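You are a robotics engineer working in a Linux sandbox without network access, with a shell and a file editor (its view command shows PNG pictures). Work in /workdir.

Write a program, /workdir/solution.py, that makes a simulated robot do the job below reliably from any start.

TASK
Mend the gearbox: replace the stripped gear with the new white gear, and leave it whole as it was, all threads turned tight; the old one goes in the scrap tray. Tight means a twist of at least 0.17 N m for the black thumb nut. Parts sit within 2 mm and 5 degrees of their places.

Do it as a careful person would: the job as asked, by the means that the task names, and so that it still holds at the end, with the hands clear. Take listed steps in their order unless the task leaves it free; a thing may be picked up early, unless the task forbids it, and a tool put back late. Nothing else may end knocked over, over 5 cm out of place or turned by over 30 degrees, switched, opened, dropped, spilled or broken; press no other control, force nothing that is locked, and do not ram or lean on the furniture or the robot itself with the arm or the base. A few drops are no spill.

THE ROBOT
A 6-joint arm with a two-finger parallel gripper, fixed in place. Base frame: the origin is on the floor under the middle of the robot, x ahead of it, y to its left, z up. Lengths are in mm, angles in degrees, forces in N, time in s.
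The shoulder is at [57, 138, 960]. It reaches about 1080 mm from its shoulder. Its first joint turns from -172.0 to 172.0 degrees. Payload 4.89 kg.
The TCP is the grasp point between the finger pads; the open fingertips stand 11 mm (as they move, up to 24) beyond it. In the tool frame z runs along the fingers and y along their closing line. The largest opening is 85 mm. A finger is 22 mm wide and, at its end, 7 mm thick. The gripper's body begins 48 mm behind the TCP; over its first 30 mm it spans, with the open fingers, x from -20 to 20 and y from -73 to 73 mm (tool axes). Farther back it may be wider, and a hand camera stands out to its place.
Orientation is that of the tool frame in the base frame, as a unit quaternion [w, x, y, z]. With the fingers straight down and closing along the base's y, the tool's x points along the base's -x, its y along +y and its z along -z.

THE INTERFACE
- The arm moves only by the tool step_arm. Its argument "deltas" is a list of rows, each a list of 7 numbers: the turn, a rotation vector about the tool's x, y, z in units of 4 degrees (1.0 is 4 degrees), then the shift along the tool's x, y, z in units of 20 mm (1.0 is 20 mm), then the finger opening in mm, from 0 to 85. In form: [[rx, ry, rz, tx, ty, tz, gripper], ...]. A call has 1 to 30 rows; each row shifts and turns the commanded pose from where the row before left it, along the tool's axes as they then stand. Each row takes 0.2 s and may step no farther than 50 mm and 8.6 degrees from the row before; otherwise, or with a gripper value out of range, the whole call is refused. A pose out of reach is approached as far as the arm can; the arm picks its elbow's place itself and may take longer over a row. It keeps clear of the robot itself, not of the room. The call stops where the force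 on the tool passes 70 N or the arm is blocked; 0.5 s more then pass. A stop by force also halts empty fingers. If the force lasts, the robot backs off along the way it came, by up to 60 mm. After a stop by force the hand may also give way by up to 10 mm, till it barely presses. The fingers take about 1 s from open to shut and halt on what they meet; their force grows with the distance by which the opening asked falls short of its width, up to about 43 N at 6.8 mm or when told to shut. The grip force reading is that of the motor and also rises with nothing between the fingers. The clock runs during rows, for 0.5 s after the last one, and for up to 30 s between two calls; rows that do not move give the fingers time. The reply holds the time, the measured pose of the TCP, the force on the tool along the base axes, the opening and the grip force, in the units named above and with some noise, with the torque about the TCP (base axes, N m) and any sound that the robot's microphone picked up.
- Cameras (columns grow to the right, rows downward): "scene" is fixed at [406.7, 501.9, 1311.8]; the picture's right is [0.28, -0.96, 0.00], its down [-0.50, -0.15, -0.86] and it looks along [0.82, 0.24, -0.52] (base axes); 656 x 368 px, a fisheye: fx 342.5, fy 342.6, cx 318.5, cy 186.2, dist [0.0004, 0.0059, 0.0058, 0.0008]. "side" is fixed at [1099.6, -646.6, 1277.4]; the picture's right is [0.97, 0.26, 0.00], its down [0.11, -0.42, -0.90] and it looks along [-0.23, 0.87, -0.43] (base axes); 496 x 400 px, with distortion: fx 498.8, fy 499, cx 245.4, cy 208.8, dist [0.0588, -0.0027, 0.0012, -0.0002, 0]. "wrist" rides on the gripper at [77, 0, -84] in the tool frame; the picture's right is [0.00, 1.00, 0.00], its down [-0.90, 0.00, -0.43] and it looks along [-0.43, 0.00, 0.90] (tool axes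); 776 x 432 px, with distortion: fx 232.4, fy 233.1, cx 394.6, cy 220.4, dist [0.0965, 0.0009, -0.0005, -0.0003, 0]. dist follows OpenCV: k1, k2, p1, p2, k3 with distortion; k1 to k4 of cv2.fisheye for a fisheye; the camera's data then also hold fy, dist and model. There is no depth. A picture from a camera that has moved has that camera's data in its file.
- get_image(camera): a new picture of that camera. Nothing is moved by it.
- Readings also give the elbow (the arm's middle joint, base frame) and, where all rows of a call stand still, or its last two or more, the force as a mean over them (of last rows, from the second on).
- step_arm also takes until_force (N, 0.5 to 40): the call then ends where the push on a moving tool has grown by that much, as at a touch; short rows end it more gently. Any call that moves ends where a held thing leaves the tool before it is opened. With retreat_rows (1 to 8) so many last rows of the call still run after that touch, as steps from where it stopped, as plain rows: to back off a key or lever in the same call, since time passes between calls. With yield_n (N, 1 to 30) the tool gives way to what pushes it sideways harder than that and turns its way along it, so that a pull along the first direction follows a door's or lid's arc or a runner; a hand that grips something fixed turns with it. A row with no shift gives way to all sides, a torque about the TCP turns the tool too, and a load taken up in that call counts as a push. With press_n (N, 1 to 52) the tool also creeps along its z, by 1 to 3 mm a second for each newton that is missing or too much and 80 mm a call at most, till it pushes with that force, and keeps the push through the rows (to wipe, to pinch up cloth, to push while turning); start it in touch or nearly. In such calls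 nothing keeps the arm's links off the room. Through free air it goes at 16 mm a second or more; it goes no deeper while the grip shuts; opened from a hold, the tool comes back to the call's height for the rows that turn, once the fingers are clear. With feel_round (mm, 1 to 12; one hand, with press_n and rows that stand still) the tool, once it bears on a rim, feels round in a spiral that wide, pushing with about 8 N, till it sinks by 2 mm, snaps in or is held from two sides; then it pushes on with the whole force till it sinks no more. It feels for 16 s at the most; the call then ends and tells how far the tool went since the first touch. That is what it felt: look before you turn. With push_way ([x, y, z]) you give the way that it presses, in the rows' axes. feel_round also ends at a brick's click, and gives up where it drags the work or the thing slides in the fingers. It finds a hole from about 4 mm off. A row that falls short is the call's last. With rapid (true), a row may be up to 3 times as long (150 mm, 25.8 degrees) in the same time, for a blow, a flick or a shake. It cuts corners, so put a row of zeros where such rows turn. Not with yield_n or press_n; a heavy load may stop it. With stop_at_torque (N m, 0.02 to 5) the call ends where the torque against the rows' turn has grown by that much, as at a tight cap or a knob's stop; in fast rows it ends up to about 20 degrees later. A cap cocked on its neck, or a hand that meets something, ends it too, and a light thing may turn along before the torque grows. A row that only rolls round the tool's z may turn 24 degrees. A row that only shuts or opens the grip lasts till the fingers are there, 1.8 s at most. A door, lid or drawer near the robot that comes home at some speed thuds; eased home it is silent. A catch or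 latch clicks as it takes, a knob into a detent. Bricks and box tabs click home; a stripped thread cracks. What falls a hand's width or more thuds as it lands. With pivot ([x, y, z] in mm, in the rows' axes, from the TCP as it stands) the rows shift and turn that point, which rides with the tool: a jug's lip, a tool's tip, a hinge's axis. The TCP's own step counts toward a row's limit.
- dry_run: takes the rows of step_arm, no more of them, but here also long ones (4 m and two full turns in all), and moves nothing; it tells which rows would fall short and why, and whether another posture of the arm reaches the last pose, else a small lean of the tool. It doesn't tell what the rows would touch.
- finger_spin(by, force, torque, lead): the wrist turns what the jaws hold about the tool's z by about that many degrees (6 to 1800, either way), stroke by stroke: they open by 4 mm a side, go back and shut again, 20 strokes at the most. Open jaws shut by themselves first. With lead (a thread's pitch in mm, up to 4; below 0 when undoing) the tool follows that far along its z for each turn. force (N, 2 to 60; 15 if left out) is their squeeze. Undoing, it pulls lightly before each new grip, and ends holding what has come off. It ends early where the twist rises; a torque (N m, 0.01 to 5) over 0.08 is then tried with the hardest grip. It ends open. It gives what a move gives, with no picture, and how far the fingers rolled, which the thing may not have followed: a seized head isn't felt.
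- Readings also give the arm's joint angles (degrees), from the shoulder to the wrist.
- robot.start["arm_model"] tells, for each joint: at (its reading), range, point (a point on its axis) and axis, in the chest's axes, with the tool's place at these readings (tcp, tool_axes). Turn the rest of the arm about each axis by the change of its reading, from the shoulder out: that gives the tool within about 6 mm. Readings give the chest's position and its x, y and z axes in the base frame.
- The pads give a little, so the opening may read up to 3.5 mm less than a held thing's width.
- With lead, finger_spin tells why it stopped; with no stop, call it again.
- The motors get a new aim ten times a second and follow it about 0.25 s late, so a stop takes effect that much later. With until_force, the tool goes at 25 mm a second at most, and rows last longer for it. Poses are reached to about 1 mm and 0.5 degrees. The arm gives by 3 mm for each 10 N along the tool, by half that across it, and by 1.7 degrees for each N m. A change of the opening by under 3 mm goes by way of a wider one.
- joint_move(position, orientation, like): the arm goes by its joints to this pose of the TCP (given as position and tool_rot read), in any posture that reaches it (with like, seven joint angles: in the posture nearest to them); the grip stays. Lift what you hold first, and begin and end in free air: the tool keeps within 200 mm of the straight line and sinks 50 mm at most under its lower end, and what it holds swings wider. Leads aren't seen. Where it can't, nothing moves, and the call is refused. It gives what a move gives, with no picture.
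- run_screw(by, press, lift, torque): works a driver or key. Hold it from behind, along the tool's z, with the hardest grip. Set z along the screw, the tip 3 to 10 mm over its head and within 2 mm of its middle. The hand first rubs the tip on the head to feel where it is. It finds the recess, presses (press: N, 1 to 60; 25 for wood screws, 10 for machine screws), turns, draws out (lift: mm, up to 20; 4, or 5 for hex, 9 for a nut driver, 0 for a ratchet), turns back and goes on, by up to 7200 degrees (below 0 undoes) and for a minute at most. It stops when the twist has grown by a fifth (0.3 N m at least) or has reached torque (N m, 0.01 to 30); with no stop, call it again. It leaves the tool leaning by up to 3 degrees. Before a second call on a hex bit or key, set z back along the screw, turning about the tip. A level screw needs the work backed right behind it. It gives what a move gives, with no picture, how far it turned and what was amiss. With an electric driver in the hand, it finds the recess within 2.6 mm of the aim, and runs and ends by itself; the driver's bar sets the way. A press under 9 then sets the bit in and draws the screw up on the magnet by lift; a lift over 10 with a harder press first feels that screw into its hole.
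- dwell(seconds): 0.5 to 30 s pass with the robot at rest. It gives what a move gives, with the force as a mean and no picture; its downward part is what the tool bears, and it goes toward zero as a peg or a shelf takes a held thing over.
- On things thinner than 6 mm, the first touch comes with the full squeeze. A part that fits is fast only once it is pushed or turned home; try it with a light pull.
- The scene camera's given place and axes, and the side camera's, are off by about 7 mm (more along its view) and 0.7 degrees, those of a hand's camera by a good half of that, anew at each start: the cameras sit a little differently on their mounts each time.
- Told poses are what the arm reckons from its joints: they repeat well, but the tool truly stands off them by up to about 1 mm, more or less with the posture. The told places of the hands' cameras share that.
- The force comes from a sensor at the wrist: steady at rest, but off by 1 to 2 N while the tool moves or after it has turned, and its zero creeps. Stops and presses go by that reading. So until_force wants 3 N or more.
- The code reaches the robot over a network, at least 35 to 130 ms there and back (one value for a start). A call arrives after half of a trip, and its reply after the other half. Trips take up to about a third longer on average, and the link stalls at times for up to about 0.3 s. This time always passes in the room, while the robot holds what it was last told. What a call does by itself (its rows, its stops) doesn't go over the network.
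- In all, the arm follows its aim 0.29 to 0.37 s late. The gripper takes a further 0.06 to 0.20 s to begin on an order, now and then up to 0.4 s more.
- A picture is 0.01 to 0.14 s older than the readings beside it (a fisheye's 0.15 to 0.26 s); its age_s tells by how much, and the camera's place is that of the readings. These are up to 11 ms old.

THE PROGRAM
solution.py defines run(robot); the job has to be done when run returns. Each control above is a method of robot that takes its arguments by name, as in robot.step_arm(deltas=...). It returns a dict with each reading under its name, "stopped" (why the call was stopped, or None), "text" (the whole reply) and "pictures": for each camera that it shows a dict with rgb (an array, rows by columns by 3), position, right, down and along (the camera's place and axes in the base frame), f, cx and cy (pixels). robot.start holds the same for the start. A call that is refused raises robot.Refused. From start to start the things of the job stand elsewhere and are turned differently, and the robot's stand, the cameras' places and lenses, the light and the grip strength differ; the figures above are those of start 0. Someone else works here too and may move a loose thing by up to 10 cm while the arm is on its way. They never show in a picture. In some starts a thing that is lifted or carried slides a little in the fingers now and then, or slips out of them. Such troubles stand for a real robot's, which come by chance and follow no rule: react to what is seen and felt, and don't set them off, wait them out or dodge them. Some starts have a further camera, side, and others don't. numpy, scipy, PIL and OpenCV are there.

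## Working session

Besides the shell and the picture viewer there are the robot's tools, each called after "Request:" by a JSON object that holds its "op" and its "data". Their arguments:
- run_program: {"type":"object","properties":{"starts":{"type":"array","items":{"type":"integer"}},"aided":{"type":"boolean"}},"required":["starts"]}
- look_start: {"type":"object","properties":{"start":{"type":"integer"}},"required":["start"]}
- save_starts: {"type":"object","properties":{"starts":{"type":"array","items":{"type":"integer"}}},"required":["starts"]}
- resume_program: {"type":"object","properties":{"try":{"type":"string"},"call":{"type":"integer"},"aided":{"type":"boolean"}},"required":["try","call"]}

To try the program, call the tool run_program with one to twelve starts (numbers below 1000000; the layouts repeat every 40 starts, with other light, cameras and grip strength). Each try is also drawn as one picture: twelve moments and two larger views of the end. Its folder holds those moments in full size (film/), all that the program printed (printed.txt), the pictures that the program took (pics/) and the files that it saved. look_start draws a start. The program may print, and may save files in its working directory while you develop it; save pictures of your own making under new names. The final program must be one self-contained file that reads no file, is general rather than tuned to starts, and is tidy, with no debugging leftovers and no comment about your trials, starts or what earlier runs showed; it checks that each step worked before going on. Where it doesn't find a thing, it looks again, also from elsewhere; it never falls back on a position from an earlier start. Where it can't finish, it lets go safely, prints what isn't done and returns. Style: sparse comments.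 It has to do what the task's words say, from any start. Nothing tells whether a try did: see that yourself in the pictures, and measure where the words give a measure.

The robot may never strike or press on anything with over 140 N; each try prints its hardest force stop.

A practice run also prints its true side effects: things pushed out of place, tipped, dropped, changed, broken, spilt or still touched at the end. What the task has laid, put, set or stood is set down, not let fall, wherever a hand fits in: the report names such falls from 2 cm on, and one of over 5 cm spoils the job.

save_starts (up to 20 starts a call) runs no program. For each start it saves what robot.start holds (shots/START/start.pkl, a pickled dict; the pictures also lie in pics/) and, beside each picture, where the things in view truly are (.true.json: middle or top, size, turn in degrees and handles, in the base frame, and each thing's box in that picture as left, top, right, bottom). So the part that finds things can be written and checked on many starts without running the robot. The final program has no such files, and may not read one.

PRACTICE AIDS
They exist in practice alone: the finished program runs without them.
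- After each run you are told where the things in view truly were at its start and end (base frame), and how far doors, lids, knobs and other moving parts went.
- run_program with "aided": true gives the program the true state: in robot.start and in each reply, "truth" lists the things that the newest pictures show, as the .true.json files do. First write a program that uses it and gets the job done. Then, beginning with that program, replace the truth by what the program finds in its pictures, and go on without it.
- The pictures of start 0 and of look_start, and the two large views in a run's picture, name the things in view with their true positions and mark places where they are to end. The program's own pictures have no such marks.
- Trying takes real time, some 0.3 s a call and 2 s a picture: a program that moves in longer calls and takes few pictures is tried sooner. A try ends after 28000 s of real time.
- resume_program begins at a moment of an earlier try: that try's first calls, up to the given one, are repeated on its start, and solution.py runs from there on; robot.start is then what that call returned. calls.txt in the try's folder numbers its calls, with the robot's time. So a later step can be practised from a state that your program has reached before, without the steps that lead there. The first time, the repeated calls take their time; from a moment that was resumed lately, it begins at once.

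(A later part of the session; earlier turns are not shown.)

View /workdir/v/a.png

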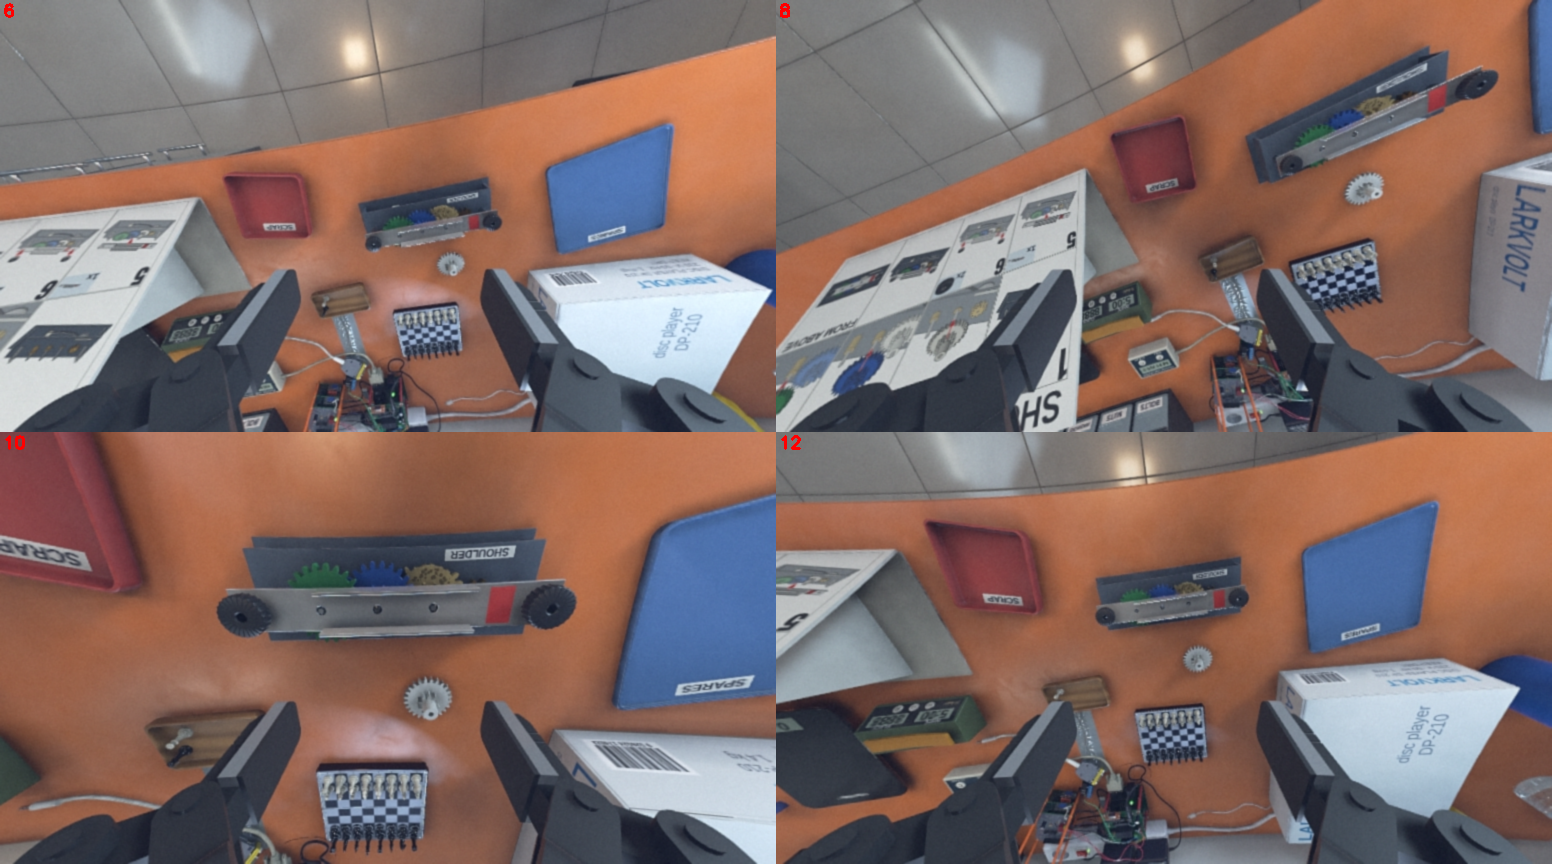

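```bash
cd /workdir; wc -l src/*.py; cat src/p3_job.py
```

```text
  104 src/ba.py
   31 src/ba2.py
   29 src/cam0.py
   25 src/dev.py
   76 src/hook.py
   45 src/lib0.py
   58 src/lib1.py
  424 src/p1_vision.py
  142 src/p2_arm.py
  667 src/p3_job.py
 1601 total


# The desk

class Desk:
    """A map of where the bare desk was seen, and where something tall may stand."""

    CELL = 4.0
    RADIUS = 1100.0

    def __init__(self):
        size = 2 * round(self.RADIUS / self.CELL) + 1
        self.bare = np.zeros((size, size), np.uint8)
        self.low = np.zeros((size, size), np.uint8)

    def cells(self, points):
        index = (np.asarray(points)[..., :2] - ARM_AXIS + self.RADIUS) / self.CELL
        return np.clip(np.rint(index), 0, len(self.bare) - 1).astype(np.int32)

    def value(self, grid, points):
        cells = self.cells(points)
        return grid[cells[..., 1], cells[..., 0]]

    def add(self, view):
        middle = self.cells(view.hand) * self.CELL + ARM_AXIS - self.RADIUS
        points = lattice(at(middle, DESK), 400, self.CELL)
        colours, shown = view.colours(points), view.shows(points)
        hue, saturation, brightness = hsv(colours)
        orange = shown & (hue > 12) & (hue < 34) & (saturation > 0.42)
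        if not orange.any():
            return
        orange &= brightness > 0.72 * np.median(brightness[orange])
        # Overexposed desk counts where it runs on from the orange without an edge.
        pale = shown & (abs(hue - 38) < 13) & (saturation > 0.14) & (brightness > 0.85)
        slope = cv2.morphologyEx(cv2.blur(colours, (3, 3)), cv2.MORPH_GRADIENT, np.ones((3, 3)))
        smooth = slope.max(2) < 14
        count, patches = cv2.connectedComponents(np.uint8((orange | pale) & smooth), connectivity=4)
        orange |= pale & smooth & (np.bincount(patches[orange], minlength=count) > 200)[patches]
        trays = shown & ((hue < 12) | (abs(hue - 212) < 10)) & (saturation > 0.35)
        cells = self.cells(points)
        for grid, seen in ((self.bare, orange), (self.low, orange | trays)):
            grid[cells[..., 1], cells[..., 0]] |= cv2.morphologyEx(
                np.uint8(seen), cv2.MORPH_OPEN, np.ones((4, 4)))

    def paint(self, grid, pose, half, value):
        corners = [(a * half[0], b * half[1], 0) for a, b in ((1, 1), (1, -1), (-1, -1), (-1, 1))]
        cv2.fillConvexPoly(grid, self.cells(to_world(pose, corners)), value)

    def room(self, grid):
        return cv2.distanceTransform(grid, cv2.DIST_L2, 5) * self.CELL

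    def is_open(self, point):
        return self.value(self.low, lattice(point, 72, 8)).mean() > 0.15


# The job

class Part:
    """`seat` is its foot in the gearbox; `grip` is how far over its foot the hand holds it."""

    def __init__(self, name, shape, seat, height, half, width, grip, colour=None):
        self.name, self.shape, self.colour = name, shape, colour
        self.seat = np.array([seat[0], 0.0, seat[1]])
        self.height, self.half, self.width, self.grip = height, half, width, grip
        self.seated = True
        self.proud = 0.0
        self.phase = 0.0
        self.pose = None
        self.in_hand = np.zeros(3)
        self.twist = 0.0


def gear(name, colour, change, shaft, grip):
    height = 29.0 - 8 * shaft
    return Part(name, gear_shape(height, change), (SHAFTS[shaft], 66 - height),
                height, (26, 26), 14, grip, colour)


def best(scored):
    return max(scored, key=lambda item: item[0], default=(0, None))[1]


class Job:
    def __init__(self, robot):
        self.robot, self.arm, self.desk = robot, Arm(robot), Desk()
        picture = robot.start["pictures"]["wrist"]
        self.rig = ((picture["position"] - self.arm.place) @ self.arm.axes,
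                    self.arm.axes.T @ camera_axes(picture))
        self.mount = np.zeros(8)
        self.frame = self.tray = self.held = None
        self.nuts = [Part(f"{which} thumb nut", NUT, (u, 70), 12.6, (12, 12), 24, 27)
                     for which, u in zip(("left", "right"), STUDS)]
        self.cover = Part("cover", COVER, (0, 67), 3, (96, 13), 26, 26.5)
        self.green = gear("green gear", "green", RED, 2, 31.5)
        self.blue = gear("blue gear", "blue", RED, 1, 39.5)
        self.old = gear("stripped gear", "tan", RED - GREEN, 0, 42)
        self.white = gear("white gear", "grey", -GREEN, 0, 42)
        self.white.seated = False
        self.parts = self.nuts + [self.cover, self.green, self.blue, self.old, self.white]

    def steps(self):
        out = self.nuts + [self.cover, self.green, self.blue]
        return ([("find the gearbox, the scrap tray and the white gear", self.prepare, ())]
                + [(f"take off the {p.name}", self.transfer, (p, self.park)) for p in out]
                + [("scrap the stripped gear", self.transfer, (self.old, self.scrap))]
                + [(f"fit the {p.name}", self.transfer, (p, self.fit_part))
                   for p in [self.white] + out[::-1]]
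                + [("check the finished work", self.inspect, ())])

    # Choosing where to stand

    def tall_room(self):
        low = self.desk.low.copy()
        for part in self.parts:
            if part.pose is not None and not part.seated:
                self.desk.paint(low, part.pose, np.add(part.half, 12), 1)
        self.desk.paint(low, self.tray, (64, 64), 1)
        low = cv2.morphologyEx(low, cv2.MORPH_CLOSE, np.ones((7, 7)))
        self.desk.paint(low, self.frame, (108, 40), 0)
        return self.desk.room(low)

    def crowding(self, room, places, heading):
        """How close the hand and its camera come to tall things at these places."""
        spots = (((0, 48), 35, 1.0), ((0, -48), 35, 1.0), ((-85, 0), 50, 0.4))
        return sum(weight * np.maximum(need - self.desk.value(
            room, places + turn(heading) @ (*spot, 0)), 0) for spot, need, weight in spots)

    def strain(self, place, heading):
        """How far the wrist must roll, and how far past the arm's limits the pose lies."""
        wrist = self.arm.wrist_for(place, heading)
        return (abs(wrist - self.arm.wrist) / 40 + 10 * max(abs(wrist) - 160, 0)
                + 10 * max(apart(place, ARM_AXIS) - UPRIGHT_REACH + 20, 0))

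    def best_heading(self, point, headings, penalty=0.0):
        room = self.tall_room()
        costs = [self.crowding(room, point[:3], h) + self.strain(point, h) for h in headings]
        return headings[np.argmin(np.add(costs, penalty))]

    def work_heading(self):
        yaw = self.frame[3]
        return yaw if abs(self.arm.wrist_for(self.frame, yaw)) < 150 else yaw + 180

    def pick_heading(self, part):
        pose = part.pose
        if part is self.cover:
            return self.best_heading(pose, pose[3] + np.array([0.0, 180.0]), [0, 30])
        # A gear is taken so that its pinion's teeth end up where they were.
        penalty = abs(wrap(HEADINGS, 36)) if part in (self.white, self.blue) else 0
        return self.best_heading(pose, pose[3] + HEADINGS, penalty)

    def parking_place(self, part, leaning):
        bare = self.desk.bare.copy()
        for other in self.parts:
            if not other.seated and other is not part:
                self.desk.paint(bare, other.pose, np.add(other.half, 10), 0)
        self.desk.paint(bare, self.frame, (116, 48), 0)
        self.desk.paint(bare, self.tray, (58, 58), 0)
        floor, tall = self.desk.room(bare), self.tall_room()
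        seat = to_world(self.frame, part.seat)
        places = lattice(at(seat, DESK), 540, 6).reshape(-1, 3)
        places = places[abs(apart(places, ARM_AXIS) - 660) < 210]
        distance = apart(places, seat) + 2 * np.maximum(apart(places, ARM_AXIS) - 800, 0)
        length, width = part.half
        needs = [((u, 0, 0), width + 18) for u in np.linspace(width - length, length - width, 9)]
        needs += [((0, v, 0), 24) for v in (-part.width, part.width)]
        options = []
        for angle in (0,) if leaning else range(-90, 90, 15):
            heading = self.arm.heading if leaning else self.work_heading() + angle
            spare = np.min([self.desk.value(floor, places + turn(heading) @ spot) - need
                            for spot, need in needs], axis=0)
            if spare.max() >= 0 and abs(self.arm.wrist_for(seat, heading)) < 130:
                merit = (3 * np.minimum(spare, 15) - distance - abs(angle) / 4
                         - 6 * self.crowding(tall, places, heading) - 1e4 * (spare < 0))
                options.append((merit.max(), np.r_[places[merit.argmax()], heading]))
        return best(options)

    # Looking

    def look(self):
        arm = self.arm
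        picture = self.robot.get_image(camera="wrist")["pictures"]["wrist"]
        return View(picture, arm.place, arm.opening, self.rig, self.mount)

    def look_from(self, place, heading):
        self.arm.go(within_reach(place), heading)
        return self.look()

    def look_down(self, point, offset):
        """A close view of the point, with the hand on the side where the gearbox is."""
        places = at(point, TRAVEL) + offset * direction(HEADINGS)
        costs = [self.strain(*stop) + apart(stop[0], self.frame) / 8
                 for stop in zip(places, HEADINGS)]
        return self.look_from(places[np.argmin(costs)], HEADINGS[np.argmin(costs)])

    def survey(self, stops):
        for angle, radius in stops:
            view = self.look_from(at(ARM_AXIS, SURVEY_HEIGHT) + radius * direction(angle), angle)
            self.hide_held(view)
            self.desk.add(view)
            yield view

    def frame_shape(self):
        if all(nut.seated for nut in self.nuts):
            return GEARBOX
        if self.cover.seated:
            return COVERED_FRAME
        return GEARED_FRAME if self.old.seated or self.white.seated else FRAME

    def spot_frame(self, view, centre, radius):
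        shape = self.frame_shape()
        for _, pose in scan(view, shape, at(centre, DESK), radius, 2):
            pose, score = fit([view], shape, pose, (9, 9, 2, 9))
            if score > 0.6 and view.shows(pose[None, :3])[0]:
                yield score, np.r_[pose[:2], DESK, pose[3]]

    def spot_tray(self, view, centre, radius):
        for rough, pose in scan(view, TRAY, at(centre, DESK), radius):
            pose, score = fit([view], TRAY, pose)
            if rough + score > 1.1 and colour_name(view, pose[:3] + 4 * UP, 38) == "red":
                yield rough + score, pose

    def spot_part(self, part, view, centre, radius):
        for rough, pose in scan(view, part.shape, at(centre, DESK + 2), radius, 6):
            if part.colour:
                pose, score = find_teeth(view, pose)
                if score > 0.5 and colour_name(view, pose[:3] + 6 * UP, 18) == part.colour:
                    yield score, pose
            elif rough > 0.45:
                pose, score = fit([view], part.shape, pose)
                if (score > (0.65 if part is self.cover else 0.8)
                        and colour_name(view, pose[:3] + part.height * UP, 7) == "grey"):
                    yield score, pose

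    def leads(self, spot, near):
        """Where a thing may be: where it was, then what shows from higher up, then farther off."""
        def likely(view, centre):
            found = [(apart(pose, near) / 400 - score, pose)
                     for score, pose in spot(view, centre, 280) if self.desk.is_open(pose)]
            return [pose for _, pose in sorted(found, key=lambda item: item[0])[:2]]

        yield near
        for step in ((0, 0), (-70, 0), (0, -70)):
            view = self.look_from(at(near[:2] + step, SURVEY_HEIGHT), bearing(near))
            self.hide_held(view)
            yield from likely(view, near)
        for view in self.survey(NEAR_SURVEY + WIDE_SURVEY):
            yield from likely(view, view.hand)

    def search(self, name, spot, near, offset=CAMERA_OFFSET):
        """Follow the leads until a close view has the thing in its middle."""
        for point in self.leads(spot, near):
            for _ in range(3):
                view = self.look_down(point, offset)
                self.hide_held(view)
                pose = best((score - apart(pose, point) / 200, pose)
                            for score, pose in spot(view, point, 120))
                if pose is None:
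                    break
                if apart(pose, point) < 15:
                    return view, pose
                point = pose
        raise Stuck(f"the {name} is nowhere in sight")

    def find_frame(self):
        self.frame = self.search("gearbox", self.spot_frame, self.frame, 40)[1]

    def find_tray(self):
        view, self.tray = self.search("scrap tray", self.spot_tray, self.tray)
        return view

    def prepare(self):
        spotters = (self.spot_frame, self.spot_tray, partial(self.spot_part, self.white))
        found = [[], [], []]
        for stops in (NEAR_SURVEY, WIDE_SURVEY):
            for view in self.survey(stops):
                for hits, spot in zip(found, spotters):
                    hits += spot(view, view.hand, 300)
            if all(found):
                break
        else:
            raise Stuck("they aren't all in sight")
        self.frame, self.tray, self.white.pose = map(best, found)
        self.arm.open_space = self.frame
        self.calibrate()

    def calibrate(self):
        """Measure the gearbox and the camera's mount from views all round."""
        for _ in range(3):
            self.find_frame()
            stops = [(to_world(self.frame, (u, 0, z)), self.frame[3] + angle) for u, z, angle in
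                     ((-85, 120, 0), (85, 120, 0), (0, 115, 90), (0, 190, 90),
                      (85, 120, 180), (-85, 120, 180), (0, 115, 270))]
            stops.sort(key=lambda stop: self.arm.wrist_for(self.frame, stop[1]))
            views = [self.look_from(*stop) for stop in stops]
            mount, pose, score = fit_mount(views, GEARBOX, self.frame)
            if score > 0.6:
                self.mount, self.frame = mount, pose
                return
        raise Stuck("the views of the gearbox don't agree")

    def track_frame(self, side=90.0):
        """Measure the gearbox from its label's side, where a picture shows it whole."""
        for _ in range(3):
            heading = self.frame[3] + side
            view = self.look_from(at(self.frame, TRAVEL) + 38 * direction(heading), heading)
            self.hide_held(view)
            pose, score = fit([view], self.frame_shape(), self.frame, (9, 9, 0.3, 9))
            if score > 0.6 and apart(pose, self.frame) < 4:
                self.frame = np.r_[pose[:2], DESK, pose[3]]
                return view
            self.find_frame()
        raise Stuck("the gearbox can't be measured")

    def frame_stands(self, view):
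        self.hide_held(view)
        match = Match(view, self.frame_shape(), self.frame, 2.5)
        return match.shown < 25 or match.close > 0.4 * match.shown

    def seat_pose(self, part, proud=0.0):
        return np.r_[to_world(self.frame, part.seat + proud * UP), self.frame[3] + part.phase]

    def spot_seated(self, part, view):
        for proud in (0.0, 3.5, 7.0):
            pose, teeth = self.seat_pose(part, proud), 0.5
            if part.colour:
                pose, teeth = find_teeth(view, pose, 0.0)
            pose, score = fit([view], part.shape, pose, (0.1, 0.1, 3, 0.2), (2.5, 1.5, 1.5))
            if score + teeth > 1.1:
                yield score + teeth, pose

    def is_home(self, part):
        """Look whether the part is on its shaft or studs, and all the way down."""
        part.seated = False
        for side in (90.0, 50.0):
            pose = best(self.spot_seated(part, self.track_frame(side)))
            if pose is not None:
                proud = pose[2] - DESK - part.seat[2]
                part.seated, part.proud = True, proud * (proud > (3.5 if part.colour else 1.8))
                if not part.proud:
                    return True
        return False

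    def is_scrapped(self):
        for _ in range(2):
            pose = best(self.spot_part(self.old, self.find_tray(), self.tray, 40))
            if pose is not None and abs(to_body(self.tray, pose[:3])[:2]).max() < 30:
                return True
        return False

    def hide_held(self, view):
        if self.held:
            (u, v), pose = np.add(self.held.half, 2), self.held_pose(self.held)
            pose[3] = self.arm.heading
            view.mask(to_world(pose, [(a * u, b * v, z) for a in (-1, 1) for b in (-1, 1)
                                      for z in (0, 14)]))

    def held_pose(self, part):
        arm = self.arm
        return np.r_[arm.place + arm.axes @ part.in_hand, arm.heading + part.twist]

    def measure_held(self, part, view, pose):
        """Where the part is between the fingers, given its height."""
        if part is self.cover:
            return fit([view], COVER, pose, (3, 3, 0, 2), (5, 3, 1.5, 1.5))
        bore = [circle(0, part.height, 2.65, 24, 2 * LIGHT)]
        centres = lattice(pose[:3] + part.height * UP, 4, 0.4).reshape(-1, 1, 3)
        rays = direction(np.arange(0.0, 360.0, 30.0))
        rise = (view.colours(centres + 3.6 * rays) - view.colours(centres + 1.7 * rays)).sum(2)
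        middle = centres[np.sort(rise, axis=1)[:, :9].sum(1).argmax(), 0]
        return fit([view], Shape(bore, bore), np.r_[middle[:2], pose[2:]], (3, 3, 0, 0), (2, 1.5))

    # Taking

    def close_on(self, part):
        self.arm.grip(0)
        if not part.width - 4.5 < self.arm.opening < part.width + 2:
            raise Lost
        self.held = part

    def note_grip(self, part, pose):
        arm = self.arm
        part.pose = pose
        part.in_hand = (pose[:3] - arm.place) @ arm.axes
        part.twist = pose[3] - arm.heading

    def grasp(self, part, place, axes):
        arm = self.arm
        arm.settle(place, axes, lever=part.half[0])
        if arm.lower(place[2], 3) and arm.place[2] > place[2] + 2.5:
            raise Lost
        self.close_on(part)

    def take_out(self, part):
        arm = self.arm
        arm.jaws = part.width + 14.0
        for _ in range(3):
            self.track_frame()
            heading = self.work_heading()
            part.pose = pose = self.seat_pose(part, part.proud)
            if self.frame_stands(self.look_from(at(pose, TRAVEL - 14), heading)):
                break
        if part in self.nuts:
            arm.roll(ROLL_LIMIT - arm.wrist)
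            heading = heading_of(arm.aim_axes)
        if arm.lower(pose[2] + part.grip + 18):
            raise Lost
        self.grasp(part, pose[:3] + part.grip * UP, hand_axes(heading))
        self.note_grip(part, pose)
        if part in self.nuts:
            self.unscrew(part)
        part.seated = False
        if arm.send(arm.rows((78 - part.seat[2]) * UP, stride=4), until_force=15):
            raise Lost
        arm.level(TRAVEL)

    def regrip_nut(self, nut, wrist, place):
        """Open, roll back and shut again; give the force that was read with open jaws."""
        arm = self.arm
        self.held = None
        arm.grip(nut.width + 9)
        unloaded = arm.force[2]
        arm.send(arm.rows(spin=(0, 0, wrist - arm.wrist), swing=23.9) + arm.rows(place - arm.aim))
        self.close_on(nut)
        return unloaded

    def on_thread(self, unloaded, steps):
        """A light pull tells whether the nut is held by its stud."""
        return any(unloaded - self.arm.feel(0.8 * bool(k)) > 1.8 for k in range(steps))

    def unscrew(self, nut):
        arm = self.arm
        home, risen, unloaded = arm.aim - nut.proud * UP, nut.proud, None
        for _ in range(12):
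            angle = ROLL_LIMIT + arm.wrist
            risen = min(risen + THREAD_PITCH * angle / 360, 6.0)
            arm.roll(-angle, home[2] + risen + 0.5 - arm.aim[2])
            if risen > 4 and unloaded is not None and not self.on_thread(unloaded, 4):
                return
            unloaded = self.regrip_nut(nut, ROLL_LIMIT, home + risen * UP)
        raise Stuck("the nut doesn't come off")

    def pick_up(self, part):
        arm = self.arm
        arm.jaws = part.width + 16.0
        view, pose = self.search(part.name, partial(self.spot_part, part), part.pose,
                                 40 if part is self.cover else CAMERA_OFFSET)
        if part in (self.white, self.blue):
            pose[3] = pinion_yaw(view, pose)
        part.pose = pose
        excess = apart(pose, ARM_AXIS) - UPRIGHT_REACH
        lean = min(4 + excess / 4, 35) if excess > 0 and part is not self.cover else 0.0
        heading = bearing(pose) if lean else self.pick_heading(part)
        axes = hand_axes(heading, lean)
        offset = (part.grip - 20 + lean / 10) * UP - 20 * axes[:, 2]
        arm.go(within_reach(at(pose[:3] + offset, TRAVEL - 14), lean), heading, lean)
        if arm.lower(pose[2] + offset[2] + 16):
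            raise Lost
        arm.settle(pose[:3] + offset, axes, lever=0)
        pose, score = fit([view, self.look()], part.shape, pose, (9, 9, 9, 3), (4, 2.5, 1.5, 1.5))
        floor = DESK + TRAY_FLOOR * (pose[2] > DESK + TRAY_FLOOR / 2)
        if score < 0.5:
            raise Lost
        pose[2] += np.clip((floor - pose[2]) / 2, -1, 1)
        self.grasp(part, pose[:3] + offset, axes)
        self.note_grip(part, self.measure_held(part, self.look(), pose)[0])
        arm.level(TRAVEL)
        if lean:
            raise Askew

    # Putting

    def let_go(self, part):
        arm = self.arm
        self.held = None
        arm.grip(min(max(part.width + 14, arm.opening + 4), 85))
        arm.level(max(TRAVEL, arm.aim[2]))

    def set_down(self, part, floor, slack):
        """Lower the part and let go, unless it meets something over `slack` above the floor."""
        arm = self.arm
        z = floor + arm.place[2] - self.held_pose(part)[2]
        touched = arm.lower(z + 8, force=6) or arm.lower(z - 12, 1.2, 4)
        if not touched or arm.place[2] > z + slack:
            arm.level(TRAVEL)
            return False
        part.pose = self.held_pose(part)
        self.let_go(part)
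        return True

    def park(self, part):
        arm = self.arm
        lean = lean_of(arm.aim_axes)
        lean *= lean > 3
        for slack in (5, 15, 25, 25):
            place = self.parking_place(part, lean > 0)
            if place is None:
                list(self.survey(WIDE_SURVEY))
                continue
            arm.go(at(place, TRAVEL), place[3], lean)
            if self.set_down(part, DESK, slack):
                return True
            self.desk.paint(self.desk.bare, place, (8, 8), 0)
        raise Stuck("there's no free place on the desk")

    def scrap(self, part):
        for slack in (8, 8, 25):
            self.find_tray()
            inward = np.clip(apart(self.tray, ARM_AXIS) - UPRIGHT_REACH, 0, 18)
            place = at(self.tray, TRAVEL) - inward * direction(bearing(self.tray))
            lean = max(apart(place, ARM_AXIS) - UPRIGHT_REACH - 1, 0) / 4
            self.arm.go(place, bearing(place) if lean else self.best_heading(place, HEADINGS), lean)
            if self.set_down(part, DESK + TRAY_FLOOR, slack):
                return self.is_scrapped()
        raise Askew

    def bring_over(self, part):
        """Carry the part over its seat and see that it hasn't slid in the fingers."""
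        period = 15 if part.colour else 360
        for _ in range(3):
            self.track_frame()
            heading, seat = self.work_heading(), self.seat_pose(part)
            if part not in self.nuts:
                heading += wrap(seat[3] - part.twist - heading, period)
            view = self.look_from(at(seat, TRAVEL), heading)
            expected = self.held_pose(part)
            pose, score = self.measure_held(part, view, expected)
            if score < 0.4 or apart(pose, expected) > 0.8:
                raise Askew
            if self.frame_stands(view):
                break
        return heading

    def fit_part(self, part):
        """Try the seat, then ever wider round it, until the part goes on."""
        arm = self.arm
        heading = self.bring_over(part)
        seat = to_world(self.frame, part.seat)
        over_tips = DESK + (70.5 if part.colour else 76) + part.in_hand[2] + 3
        if part in self.nuts:
            force_drag, torque_drag = self.wind_back()
            heading = heading_of(arm.aim_axes)
        arm.lower(over_tips)
        nudges = [np.zeros(3)] + [r * direction(heading + a) for r, angles in (
            (0.9, (0, 180, 90, 270)), (1.7, (0, 180, 45, 135, 225, 315))) for a in angles]
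        for nudge in nudges[:5] if part in self.nuts else nudges:
            arm.settle(seat + nudge, hand_axes(heading), part.in_hand, part.half[0])
            if part in self.nuts:
                part.seated = self.start_nut(part, seat, force_drag)
            elif not arm.lower(over_tips - 8, 1, 4):
                part.seated = self.push_home(part, seat, heading)
                break
            if part.seated:
                self.tighten(part, seat, torque_drag)
                break
            arm.level(over_tips)
            if part in self.nuts:
                arm.roll(-ROLL_LIMIT - arm.wrist)
        if not part.seated:
            arm.level(TRAVEL, 6)
            raise Askew
        part.pose = self.seat_pose(part)
        self.let_go(part)
        return self.is_home(part)

    def push_home(self, part, seat, heading):
        """Slide the part down; turn a gear by little steps until its teeth go in."""
        arm = self.arm
        z = seat[2] + part.in_hand[2]
        if arm.aim[2] > z + 14:
            arm.lower(z + 10, 3, 6)
        for angle in (0, 2.5, -2.5, 5, -5, 7.5, 1.2, -1.2, 3.7, -3.7, 6.2, -6.2):
            if angle:
                axes = hand_axes(heading + (angle if part.colour else angle / 12))
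                arm.send(arm.rows(2 * UP) + arm.rows(spin=rotation_between(arm.aim_axes, axes)))
            arm.lower(z - 4, 1.2, 5)
            if arm.place[2] < z + 2:
                break
        else:
            return False
        follower = {self.white: self.blue, self.blue: self.green}.get(part)
        if follower:
            follower.phase = -wrap(arm.heading + part.twist - self.frame[3], 36) * 10 / 24
        return True

    def wind_back(self):
        """Roll to the start of a stroke; give what a stroke in free air adds to force and twist."""
        arm = self.arm
        readings = []
        for wrist in (ROLL_LIMIT, -ROLL_LIMIT):
            arm.roll(wrist - arm.wrist)
            readings.append(np.array([arm.feel(), arm.torque]))
        return readings[0] - readings[1]

    def start_nut(self, nut, seat, drag):
        arm = self.arm
        arm.lower(seat[2] + nut.in_hand[2] + 1, 0.7, 3)
        arm.level(arm.aim[2] - 1.2)
        arm.roll(ROLL_LIMIT - arm.wrist, -0.7)
        return self.on_thread(drag, 7)

    def tighten(self, nut, seat, drag):
        """Run the nut down in quick strokes, then turn it slowly up to the full twist."""
        arm = self.arm
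        home, third = seat + nut.grip * UP, 2 * ROLL_LIMIT / 3
        for stroke in range(10):
            place = home + max(4 - 0.75 * stroke, 0) * UP
            self.regrip_nut(nut, -ROLL_LIMIT, place)
            if any(arm.roll(third, -THREAD_PITCH * third / 360,
                            stop_at_torque=0.09 + max(drag / 3, 0)) for _ in range(3)):
                self.regrip_nut(nut, min(arm.wrist, 60), place)
                if arm.roll(75, swing=2.5, stop_at_torque=TIGHT + drag / 9):
                    return
        raise Stuck("the nut doesn't get tight")

    # The whole

    def transfer(self, part, put):
        """Take the part from wherever it is and put it; begin again if that goes wrong."""
        for _ in range(8):
            try:
                try:
                    self.take_out(part) if part.seated else self.pick_up(part)
                    if put(part):
                        return
                except Askew:
                    self.park(part)
            except Lost:
                if self.held:
                    part.pose = self.held_pose(part)
                self.let_go(part)
                if apart(part.pose, self.seat_pose(part)) < 40:
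                    self.is_home(part)
        raise Stuck(f"the {part.name} keeps going astray")

    def inspect(self):
        self.arm.jaws = 85.0
        if not self.is_scrapped():
            self.transfer(self.old, self.scrap)
        if not all(self.is_home(part) for part in self.nuts):
            raise Stuck("the cover isn't screwed down")

    def withdraw(self):
        """Set down or let go of what is held, and lift the hand clear."""
        part = self.held
        try:
            if part and not part.seated:
                self.park(part)
        finally:
            if self.held and self.held.seated:
                self.let_go(self.held)
            self.arm.level(max(self.arm.aim[2], TRAVEL + 30))


def run(robot):
    job = Job(robot)
    steps = job.steps()
    try:
        while steps:
            _, action, arguments = steps[0]
            action(*arguments)
            steps.pop(0)
    except (Stuck, robot.Refused) as trouble:
        print(f"Stopped: {trouble}. Not done: " + "; ".join(step[0] for step in steps))
    try:
        job.withdraw()
    except (Stuck, Lost, robot.Refused):
        print("The part in the hand couldn't be set down.")
```

```bash
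cd /workdir; cat src/p2_arm.py; cat src/hook.py; cat build.py
```

```text
# The arm

class Stuck(Exception):
    """The job can't go on."""


class Lost(Exception):
    """The part isn't in the fingers."""


class Askew(Exception):
    """The part sits badly in the fingers and wants a new grip."""


def hand_axes(heading, lean=0.0):
    """Fingers down, the camera trailing `heading`, the tips leaning toward it."""
    return turn(heading) @ np.diag([-1.0, 1.0, -1.0]) @ small_turn([0.0, -lean, 0.0])


def heading_of(axes):
    return np.degrees(np.arctan2(-axes[0, 1], axes[1, 1]))


def lean_of(axes):
    return np.degrees(np.arcsin(axes[:, 2] @ direction(heading_of(axes))))


def rotation_between(start, end):
    return Rotation.from_matrix(start.T @ end).as_rotvec(degrees=True)


def within_reach(place, lean=0.0):
    reach = UPRIGHT_REACH + 4 * lean - 0.45 * max(place[2] - TRAVEL, 0)
    return place - max(apart(place, ARM_AXIS) - reach, 0) * direction(bearing(place))


class Arm:
    """Moves in base coordinates, and keeps track of the pose that it has commanded."""

    def __init__(self, robot):
        self.robot = robot
        self.jaws = 85.0
        self.read(robot.start)
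        self.aim, self.aim_axes = self.place, self.axes
        self.open_space = self.place

    def read(self, reply):
        self.place = np.array(reply["position"], float)
        self.axes = Rotation.from_quat(np.roll(reply["tool_rot"], -1)).as_matrix()
        self.heading = heading_of(self.axes)
        self.force = np.array(reply.get("mean force", reply["contact_force"]), float)
        self.torque = reply["ft_torque"][2]
        self.opening = reply["opening"]
        self.wrist = reply["joint angles"][-1]

    def send(self, rows, **limits):
        """Run rows; tell whether something stopped them."""
        for first in range(0, len(rows), 30):
            reply = self.robot.step_arm(deltas=rows[first:first + 30], **limits)
            self.read(reply)
            empty = self.jaws == 0 and (self.opening < 2 or "left the tool" in reply["text"])
            if empty or reply["stopped"] or "out of reach" in reply["text"]:
                self.aim, self.aim_axes = self.place, self.axes
                if empty:
                    raise Lost
                if reply["stopped"] and not limits:
                    raise Stuck(f"the arm was stopped: {reply['stopped']}")
                return bool(reply["stopped"])
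        return False

    def rest(self, count):
        return [[0.0] * 6 + [self.jaws]] * count

    def rows(self, shift=(0, 0, 0), spin=(0, 0, 0), stride=35.0, swing=8.0):
        count = int(np.ceil(max(np.linalg.norm(shift) / stride, np.linalg.norm(spin) / swing, 1)))
        spin = np.divide(spin, count)
        rows = []
        for step in np.diff(np.outer(np.arange(count + 1) / count, shift).round(1), axis=0):
            rows.append([*(spin / 4).tolist(), *(step @ self.aim_axes / 20).tolist(), self.jaws])
            self.aim, self.aim_axes = self.aim + step, self.aim_axes @ small_turn(spin)
        return rows

    def roll(self, angle, rise=0.0, swing=23.9, **limits):
        return self.send(self.rows(rise * UP, (0, 0, angle), swing=swing), **limits)

    def wrist_for(self, place, heading):
        """The last joint's angle with the hand at that place and heading."""
        return wrap(self.wrist + bearing(place) - bearing(self.place) + self.heading - heading)

    def go(self, place, heading, lean=0.0):
        """Up, across and down; a long roll is made at the end that has more room."""
        if self.aim[2] < min(place[2], TRAVEL) - 1:
            self.level(min(place[2], TRAVEL))
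        wrist = self.wrist_for(place, heading)
        heading += wrist - np.clip(wrist, -ROLL_LIMIT, ROLL_LIMIT)
        origin, start, first_lean = self.aim, heading_of(self.aim_axes), lean_of(self.aim_axes)
        roll = self.wrist_for(place, heading) - self.wrist - bearing(place) + bearing(self.place)
        roll += wrap(start - heading - roll)
        way = at(place, max(place[2], min(origin[2], TRAVEL))) - origin
        count = int(max(np.linalg.norm(way) / 35, abs(lean - first_lean) / 7)) + 1
        on_the_way = np.clip(roll, -7.5 * count, 7.5 * count)
        early = late = 0.0
        if lean or (first_lean < 3
                    and apart(origin, self.open_space) < apart(place, self.open_space)):
            early = roll - on_the_way
        else:
            late = roll - on_the_way
        rows = self.rows(spin=(0, 0, early), swing=23.9) if early else []
        for share in np.arange(1, count + 1) / count:
            axes = hand_axes(start - early - share * on_the_way,
                             first_lean + share * (lean - first_lean))
            rows += self.rows(origin + share * way - self.aim,
                              rotation_between(self.aim_axes, axes), 45, 8.4)
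        rows += self.rows(spin=(0, 0, late), swing=23.9) if late else []
        self.send(rows + self.rows(place - self.aim) + self.rest(1))

    def level(self, z, stride=25.0):
        self.send(self.rows((z - self.aim[2]) * UP, stride=stride))

    def lower(self, z, stride=5.0, force=8.0):
        """Go down to `z` or to a touch; tell whether it touched."""
        return self.send(self.rows((z - self.aim[2]) * UP, stride=stride), until_force=force)

    def settle(self, target, axes, point=(0, 0, 0), lever=10.0):
        """Nudge until the readings put `point` of the hand on `target`."""
        for _ in range(3):
            miss = at(target - self.place - self.axes @ point, 0)
            twist = rotation_between(self.axes, axes)
            if apart(miss, (0, 0)) + lever * abs(np.radians(twist[2])) < 0.3 + lever / 600:
                break
            self.send(self.rows(0.8 * miss, 0.7 * twist) + self.rest(1))

    def grip(self, opening):
        self.jaws = float(opening)
        self.send(self.rest(1))

    def feel(self, rise=0.0):
        """Rise a little and give the steady upward force on the hand."""
        self.send(self.rows(rise * UP) + self.rest(4))
        return self.force[2]


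# ---- dev hook
import pickle as _pk, os as _os, sys as _sys, traceback as _tb
_run = run
_S = dict(n=0, t=0, pic=0, truth={})
_log = open('log.txt', 'w', buffering=1)
np.set_printoptions(suppress=True, precision=2, linewidth=200)
def _f(x):
    if isinstance(x, Part): return x.name
    if isinstance(x, View): return 'v%s' % getattr(x, 'n', '?')
    if isinstance(x, (tuple, list)): return '(' + ' '.join(map(_f, x)) + ')'
    if isinstance(x, (float, np.floating)): return '%.2f' % x
    if isinstance(x, Shape): return 'S%d' % len(x.fine)
    if callable(x): return getattr(x, '__name__', 'f')
    return str(x)
def L(*a): print('%d %.0f' % (_S['n'], _S['t']), *map(_f, a), file=_log)
class _Robot:
    def __init__(s, r): s.r = r; s.start = r.start; s.Refused = r.Refused
    def __getattr__(s, k):
        def call(**kw):
            rep = getattr(s.r, k)(**kw); _S['n'] += 1
            if k == 'get_image':
                _S['rep'] = rep
                for t in rep.get('truth', []):
                    nm = t['name']
                    if 'foot_top_z' in t and any(w in nm for w in ('gear', 'nut', 'tray')):
                        v = (*t['centre'][:2], t['foot_top_z'][0], t['yaw'], t.get('tilt'))
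                        if v not in _S['truth'].setdefault(nm, [])[-2 if 'nut' in nm else -1:]: _S['truth'][nm].append(v); L('   TRUE', nm, str(v))
            else:
                _S['t'] = rep['time_s']
                L('      .', _sys._getframe(2).f_code.co_name, len(kw.get('deltas', ())), rep['position'], 'q6', rep['joint angles'][-1], 'F', str(rep.get('mean force', rep['contact_force'])), 'T', str(rep['ft_torque']), 'o', rep['opening'], rep['grasp_force'], (rep['stopped'] or '')[11:60], 'REACH' if 'out of reach' in rep['text'] else '', *[x for x in rep['text'].split('\n') if 'sound' in x or 'heard' in x])
            return rep
        return call
def _trace(owner, name):
    f = owner[name] if isinstance(owner, dict) else getattr(owner, name)
    def g(*a, **k):
        b = [x for x in a if not isinstance(x, (Job, Arm))]
        if name in _OUTER: L('>', name, *b)
        try: r = f(*a, **k)
        except Exception as e:
            if not getattr(e, 'told', 0):
                e.told = 1; w = '%s %s@%s:%d %s' % (type(e).__name__, e, name, _tb.extract_tb(e.__traceback__)[1].lineno, _f(b[:1])); L('!!', w); print(_S['n'], w)
            raise
        if r is not None and not (name == 'fit' and r[1] < 0.5 and 'spot' in _sys._getframe(1).f_code.co_name + _sys._getframe(1).f_code.co_name.replace('fit_mount', 'spot')): L('  =', name, *b[:3], '->', r)
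        return r
    g.__name__ = name
    owner.__setitem__(name, g) if isinstance(owner, dict) else setattr(owner, name, g)
_QUIET = ('__init__', 'steps', 'look', 'tall_room', 'crowding', 'best_heading', 'look_from', 'look_down', 'survey', 'frame_shape', 'work_heading', 'held_pose', 'pick_heading', 'seat_pose', 'leads', 'strain', 'regrip_nut', 'find_tray')
_OUTER = ('transfer', 'take_out', 'pick_up', 'park', 'scrap', 'fit_part', 'search', 'inspect', 'push_home', 'tighten', 'unscrew')
for _n, _v in list(vars(Job).items()):
    if callable(_v) and _n not in _QUIET and not _n.startswith('spot'): _trace(Job, _n)
for _n in ('fit', 'fit_mount', 'pinion_yaw'): _trace(globals(), _n)
_look = Job.look
def _look2(s):
    v = _look(s); v.n = _S['n']; r = _S['rep']; p = dict(r['pictures']['wrist']); p['rgb'] = cv2.imencode('.png', p['rgb'])[1]
    _pk.dump((p, s.arm.place, s.arm.opening, s.rig, s.mount, r.get('truth', [])), open('v%d.pkl' % v.n, 'wb')); return v
Job.look = _look2
_steps = Job.steps
def _steps2(s):
    st = _steps(s)
    def wrapped(k, f):
        def g(*a):
            d = {n: v for n, v in vars(s).items() if isinstance(v, np.ndarray)}
            _pk.dump((d, vars(s.desk), [{n: v for n, v in vars(p).items() if not isinstance(v, (Shape, View))} for p in s.parts]), open('state%d.pkl' % k, 'wb')); L('STEP', k); return f(*a)
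        return g
    st = [(n, wrapped(k, f), a) for k, (n, f, a) in enumerate(st)]
    if _RESUME:
        d, desk, parts = _pk.load(open('/workdir/runs/%s/state%d.pkl' % _RESUME[:2], 'rb')); vars(s).update(d); vars(s.desk).update(desk)
        for p, q in zip(s.parts, parts): vars(p).update({k: q[k] for k in ('seat', 'seated', 'pose', 'phase', 'proud') if k in q})
        s.arm.open_space = s.frame; s.arm.jaws = min(85.0, float(s.arm.opening)); st = st[_RESUME[1]:_RESUME[2]]
    return st[:_UPTO]
Job.steps = _steps2
def run(robot):
    cv2.setNumThreads(1)
    _run(_Robot(robot)); print('end', _S['n'], _S['t'])
import sys,glob
# build.py clean | build.py dev [upto] | build.py dev RUN STEP END ; extra file via env X
import os
s=''.join(open(f).read() for f in sorted(glob.glob('/workdir/src/p[0-9]_*.py')))
a=sys.argv[1:]
if a[0]=='dev':
    s+='\n_RESUME=%r\n_UPTO=%r\n'%((a[1],int(a[2]),int(a[3])) if len(a)>2 else None,int(a[1]) if len(a)==2 else None)+open('/workdir/src/hook.py').read()
    if os.environ.get('X'): s+=open(os.environ['X']).read()
compile(s,'s','exec'); open('/workdir/solution.py','w').write(s)
```

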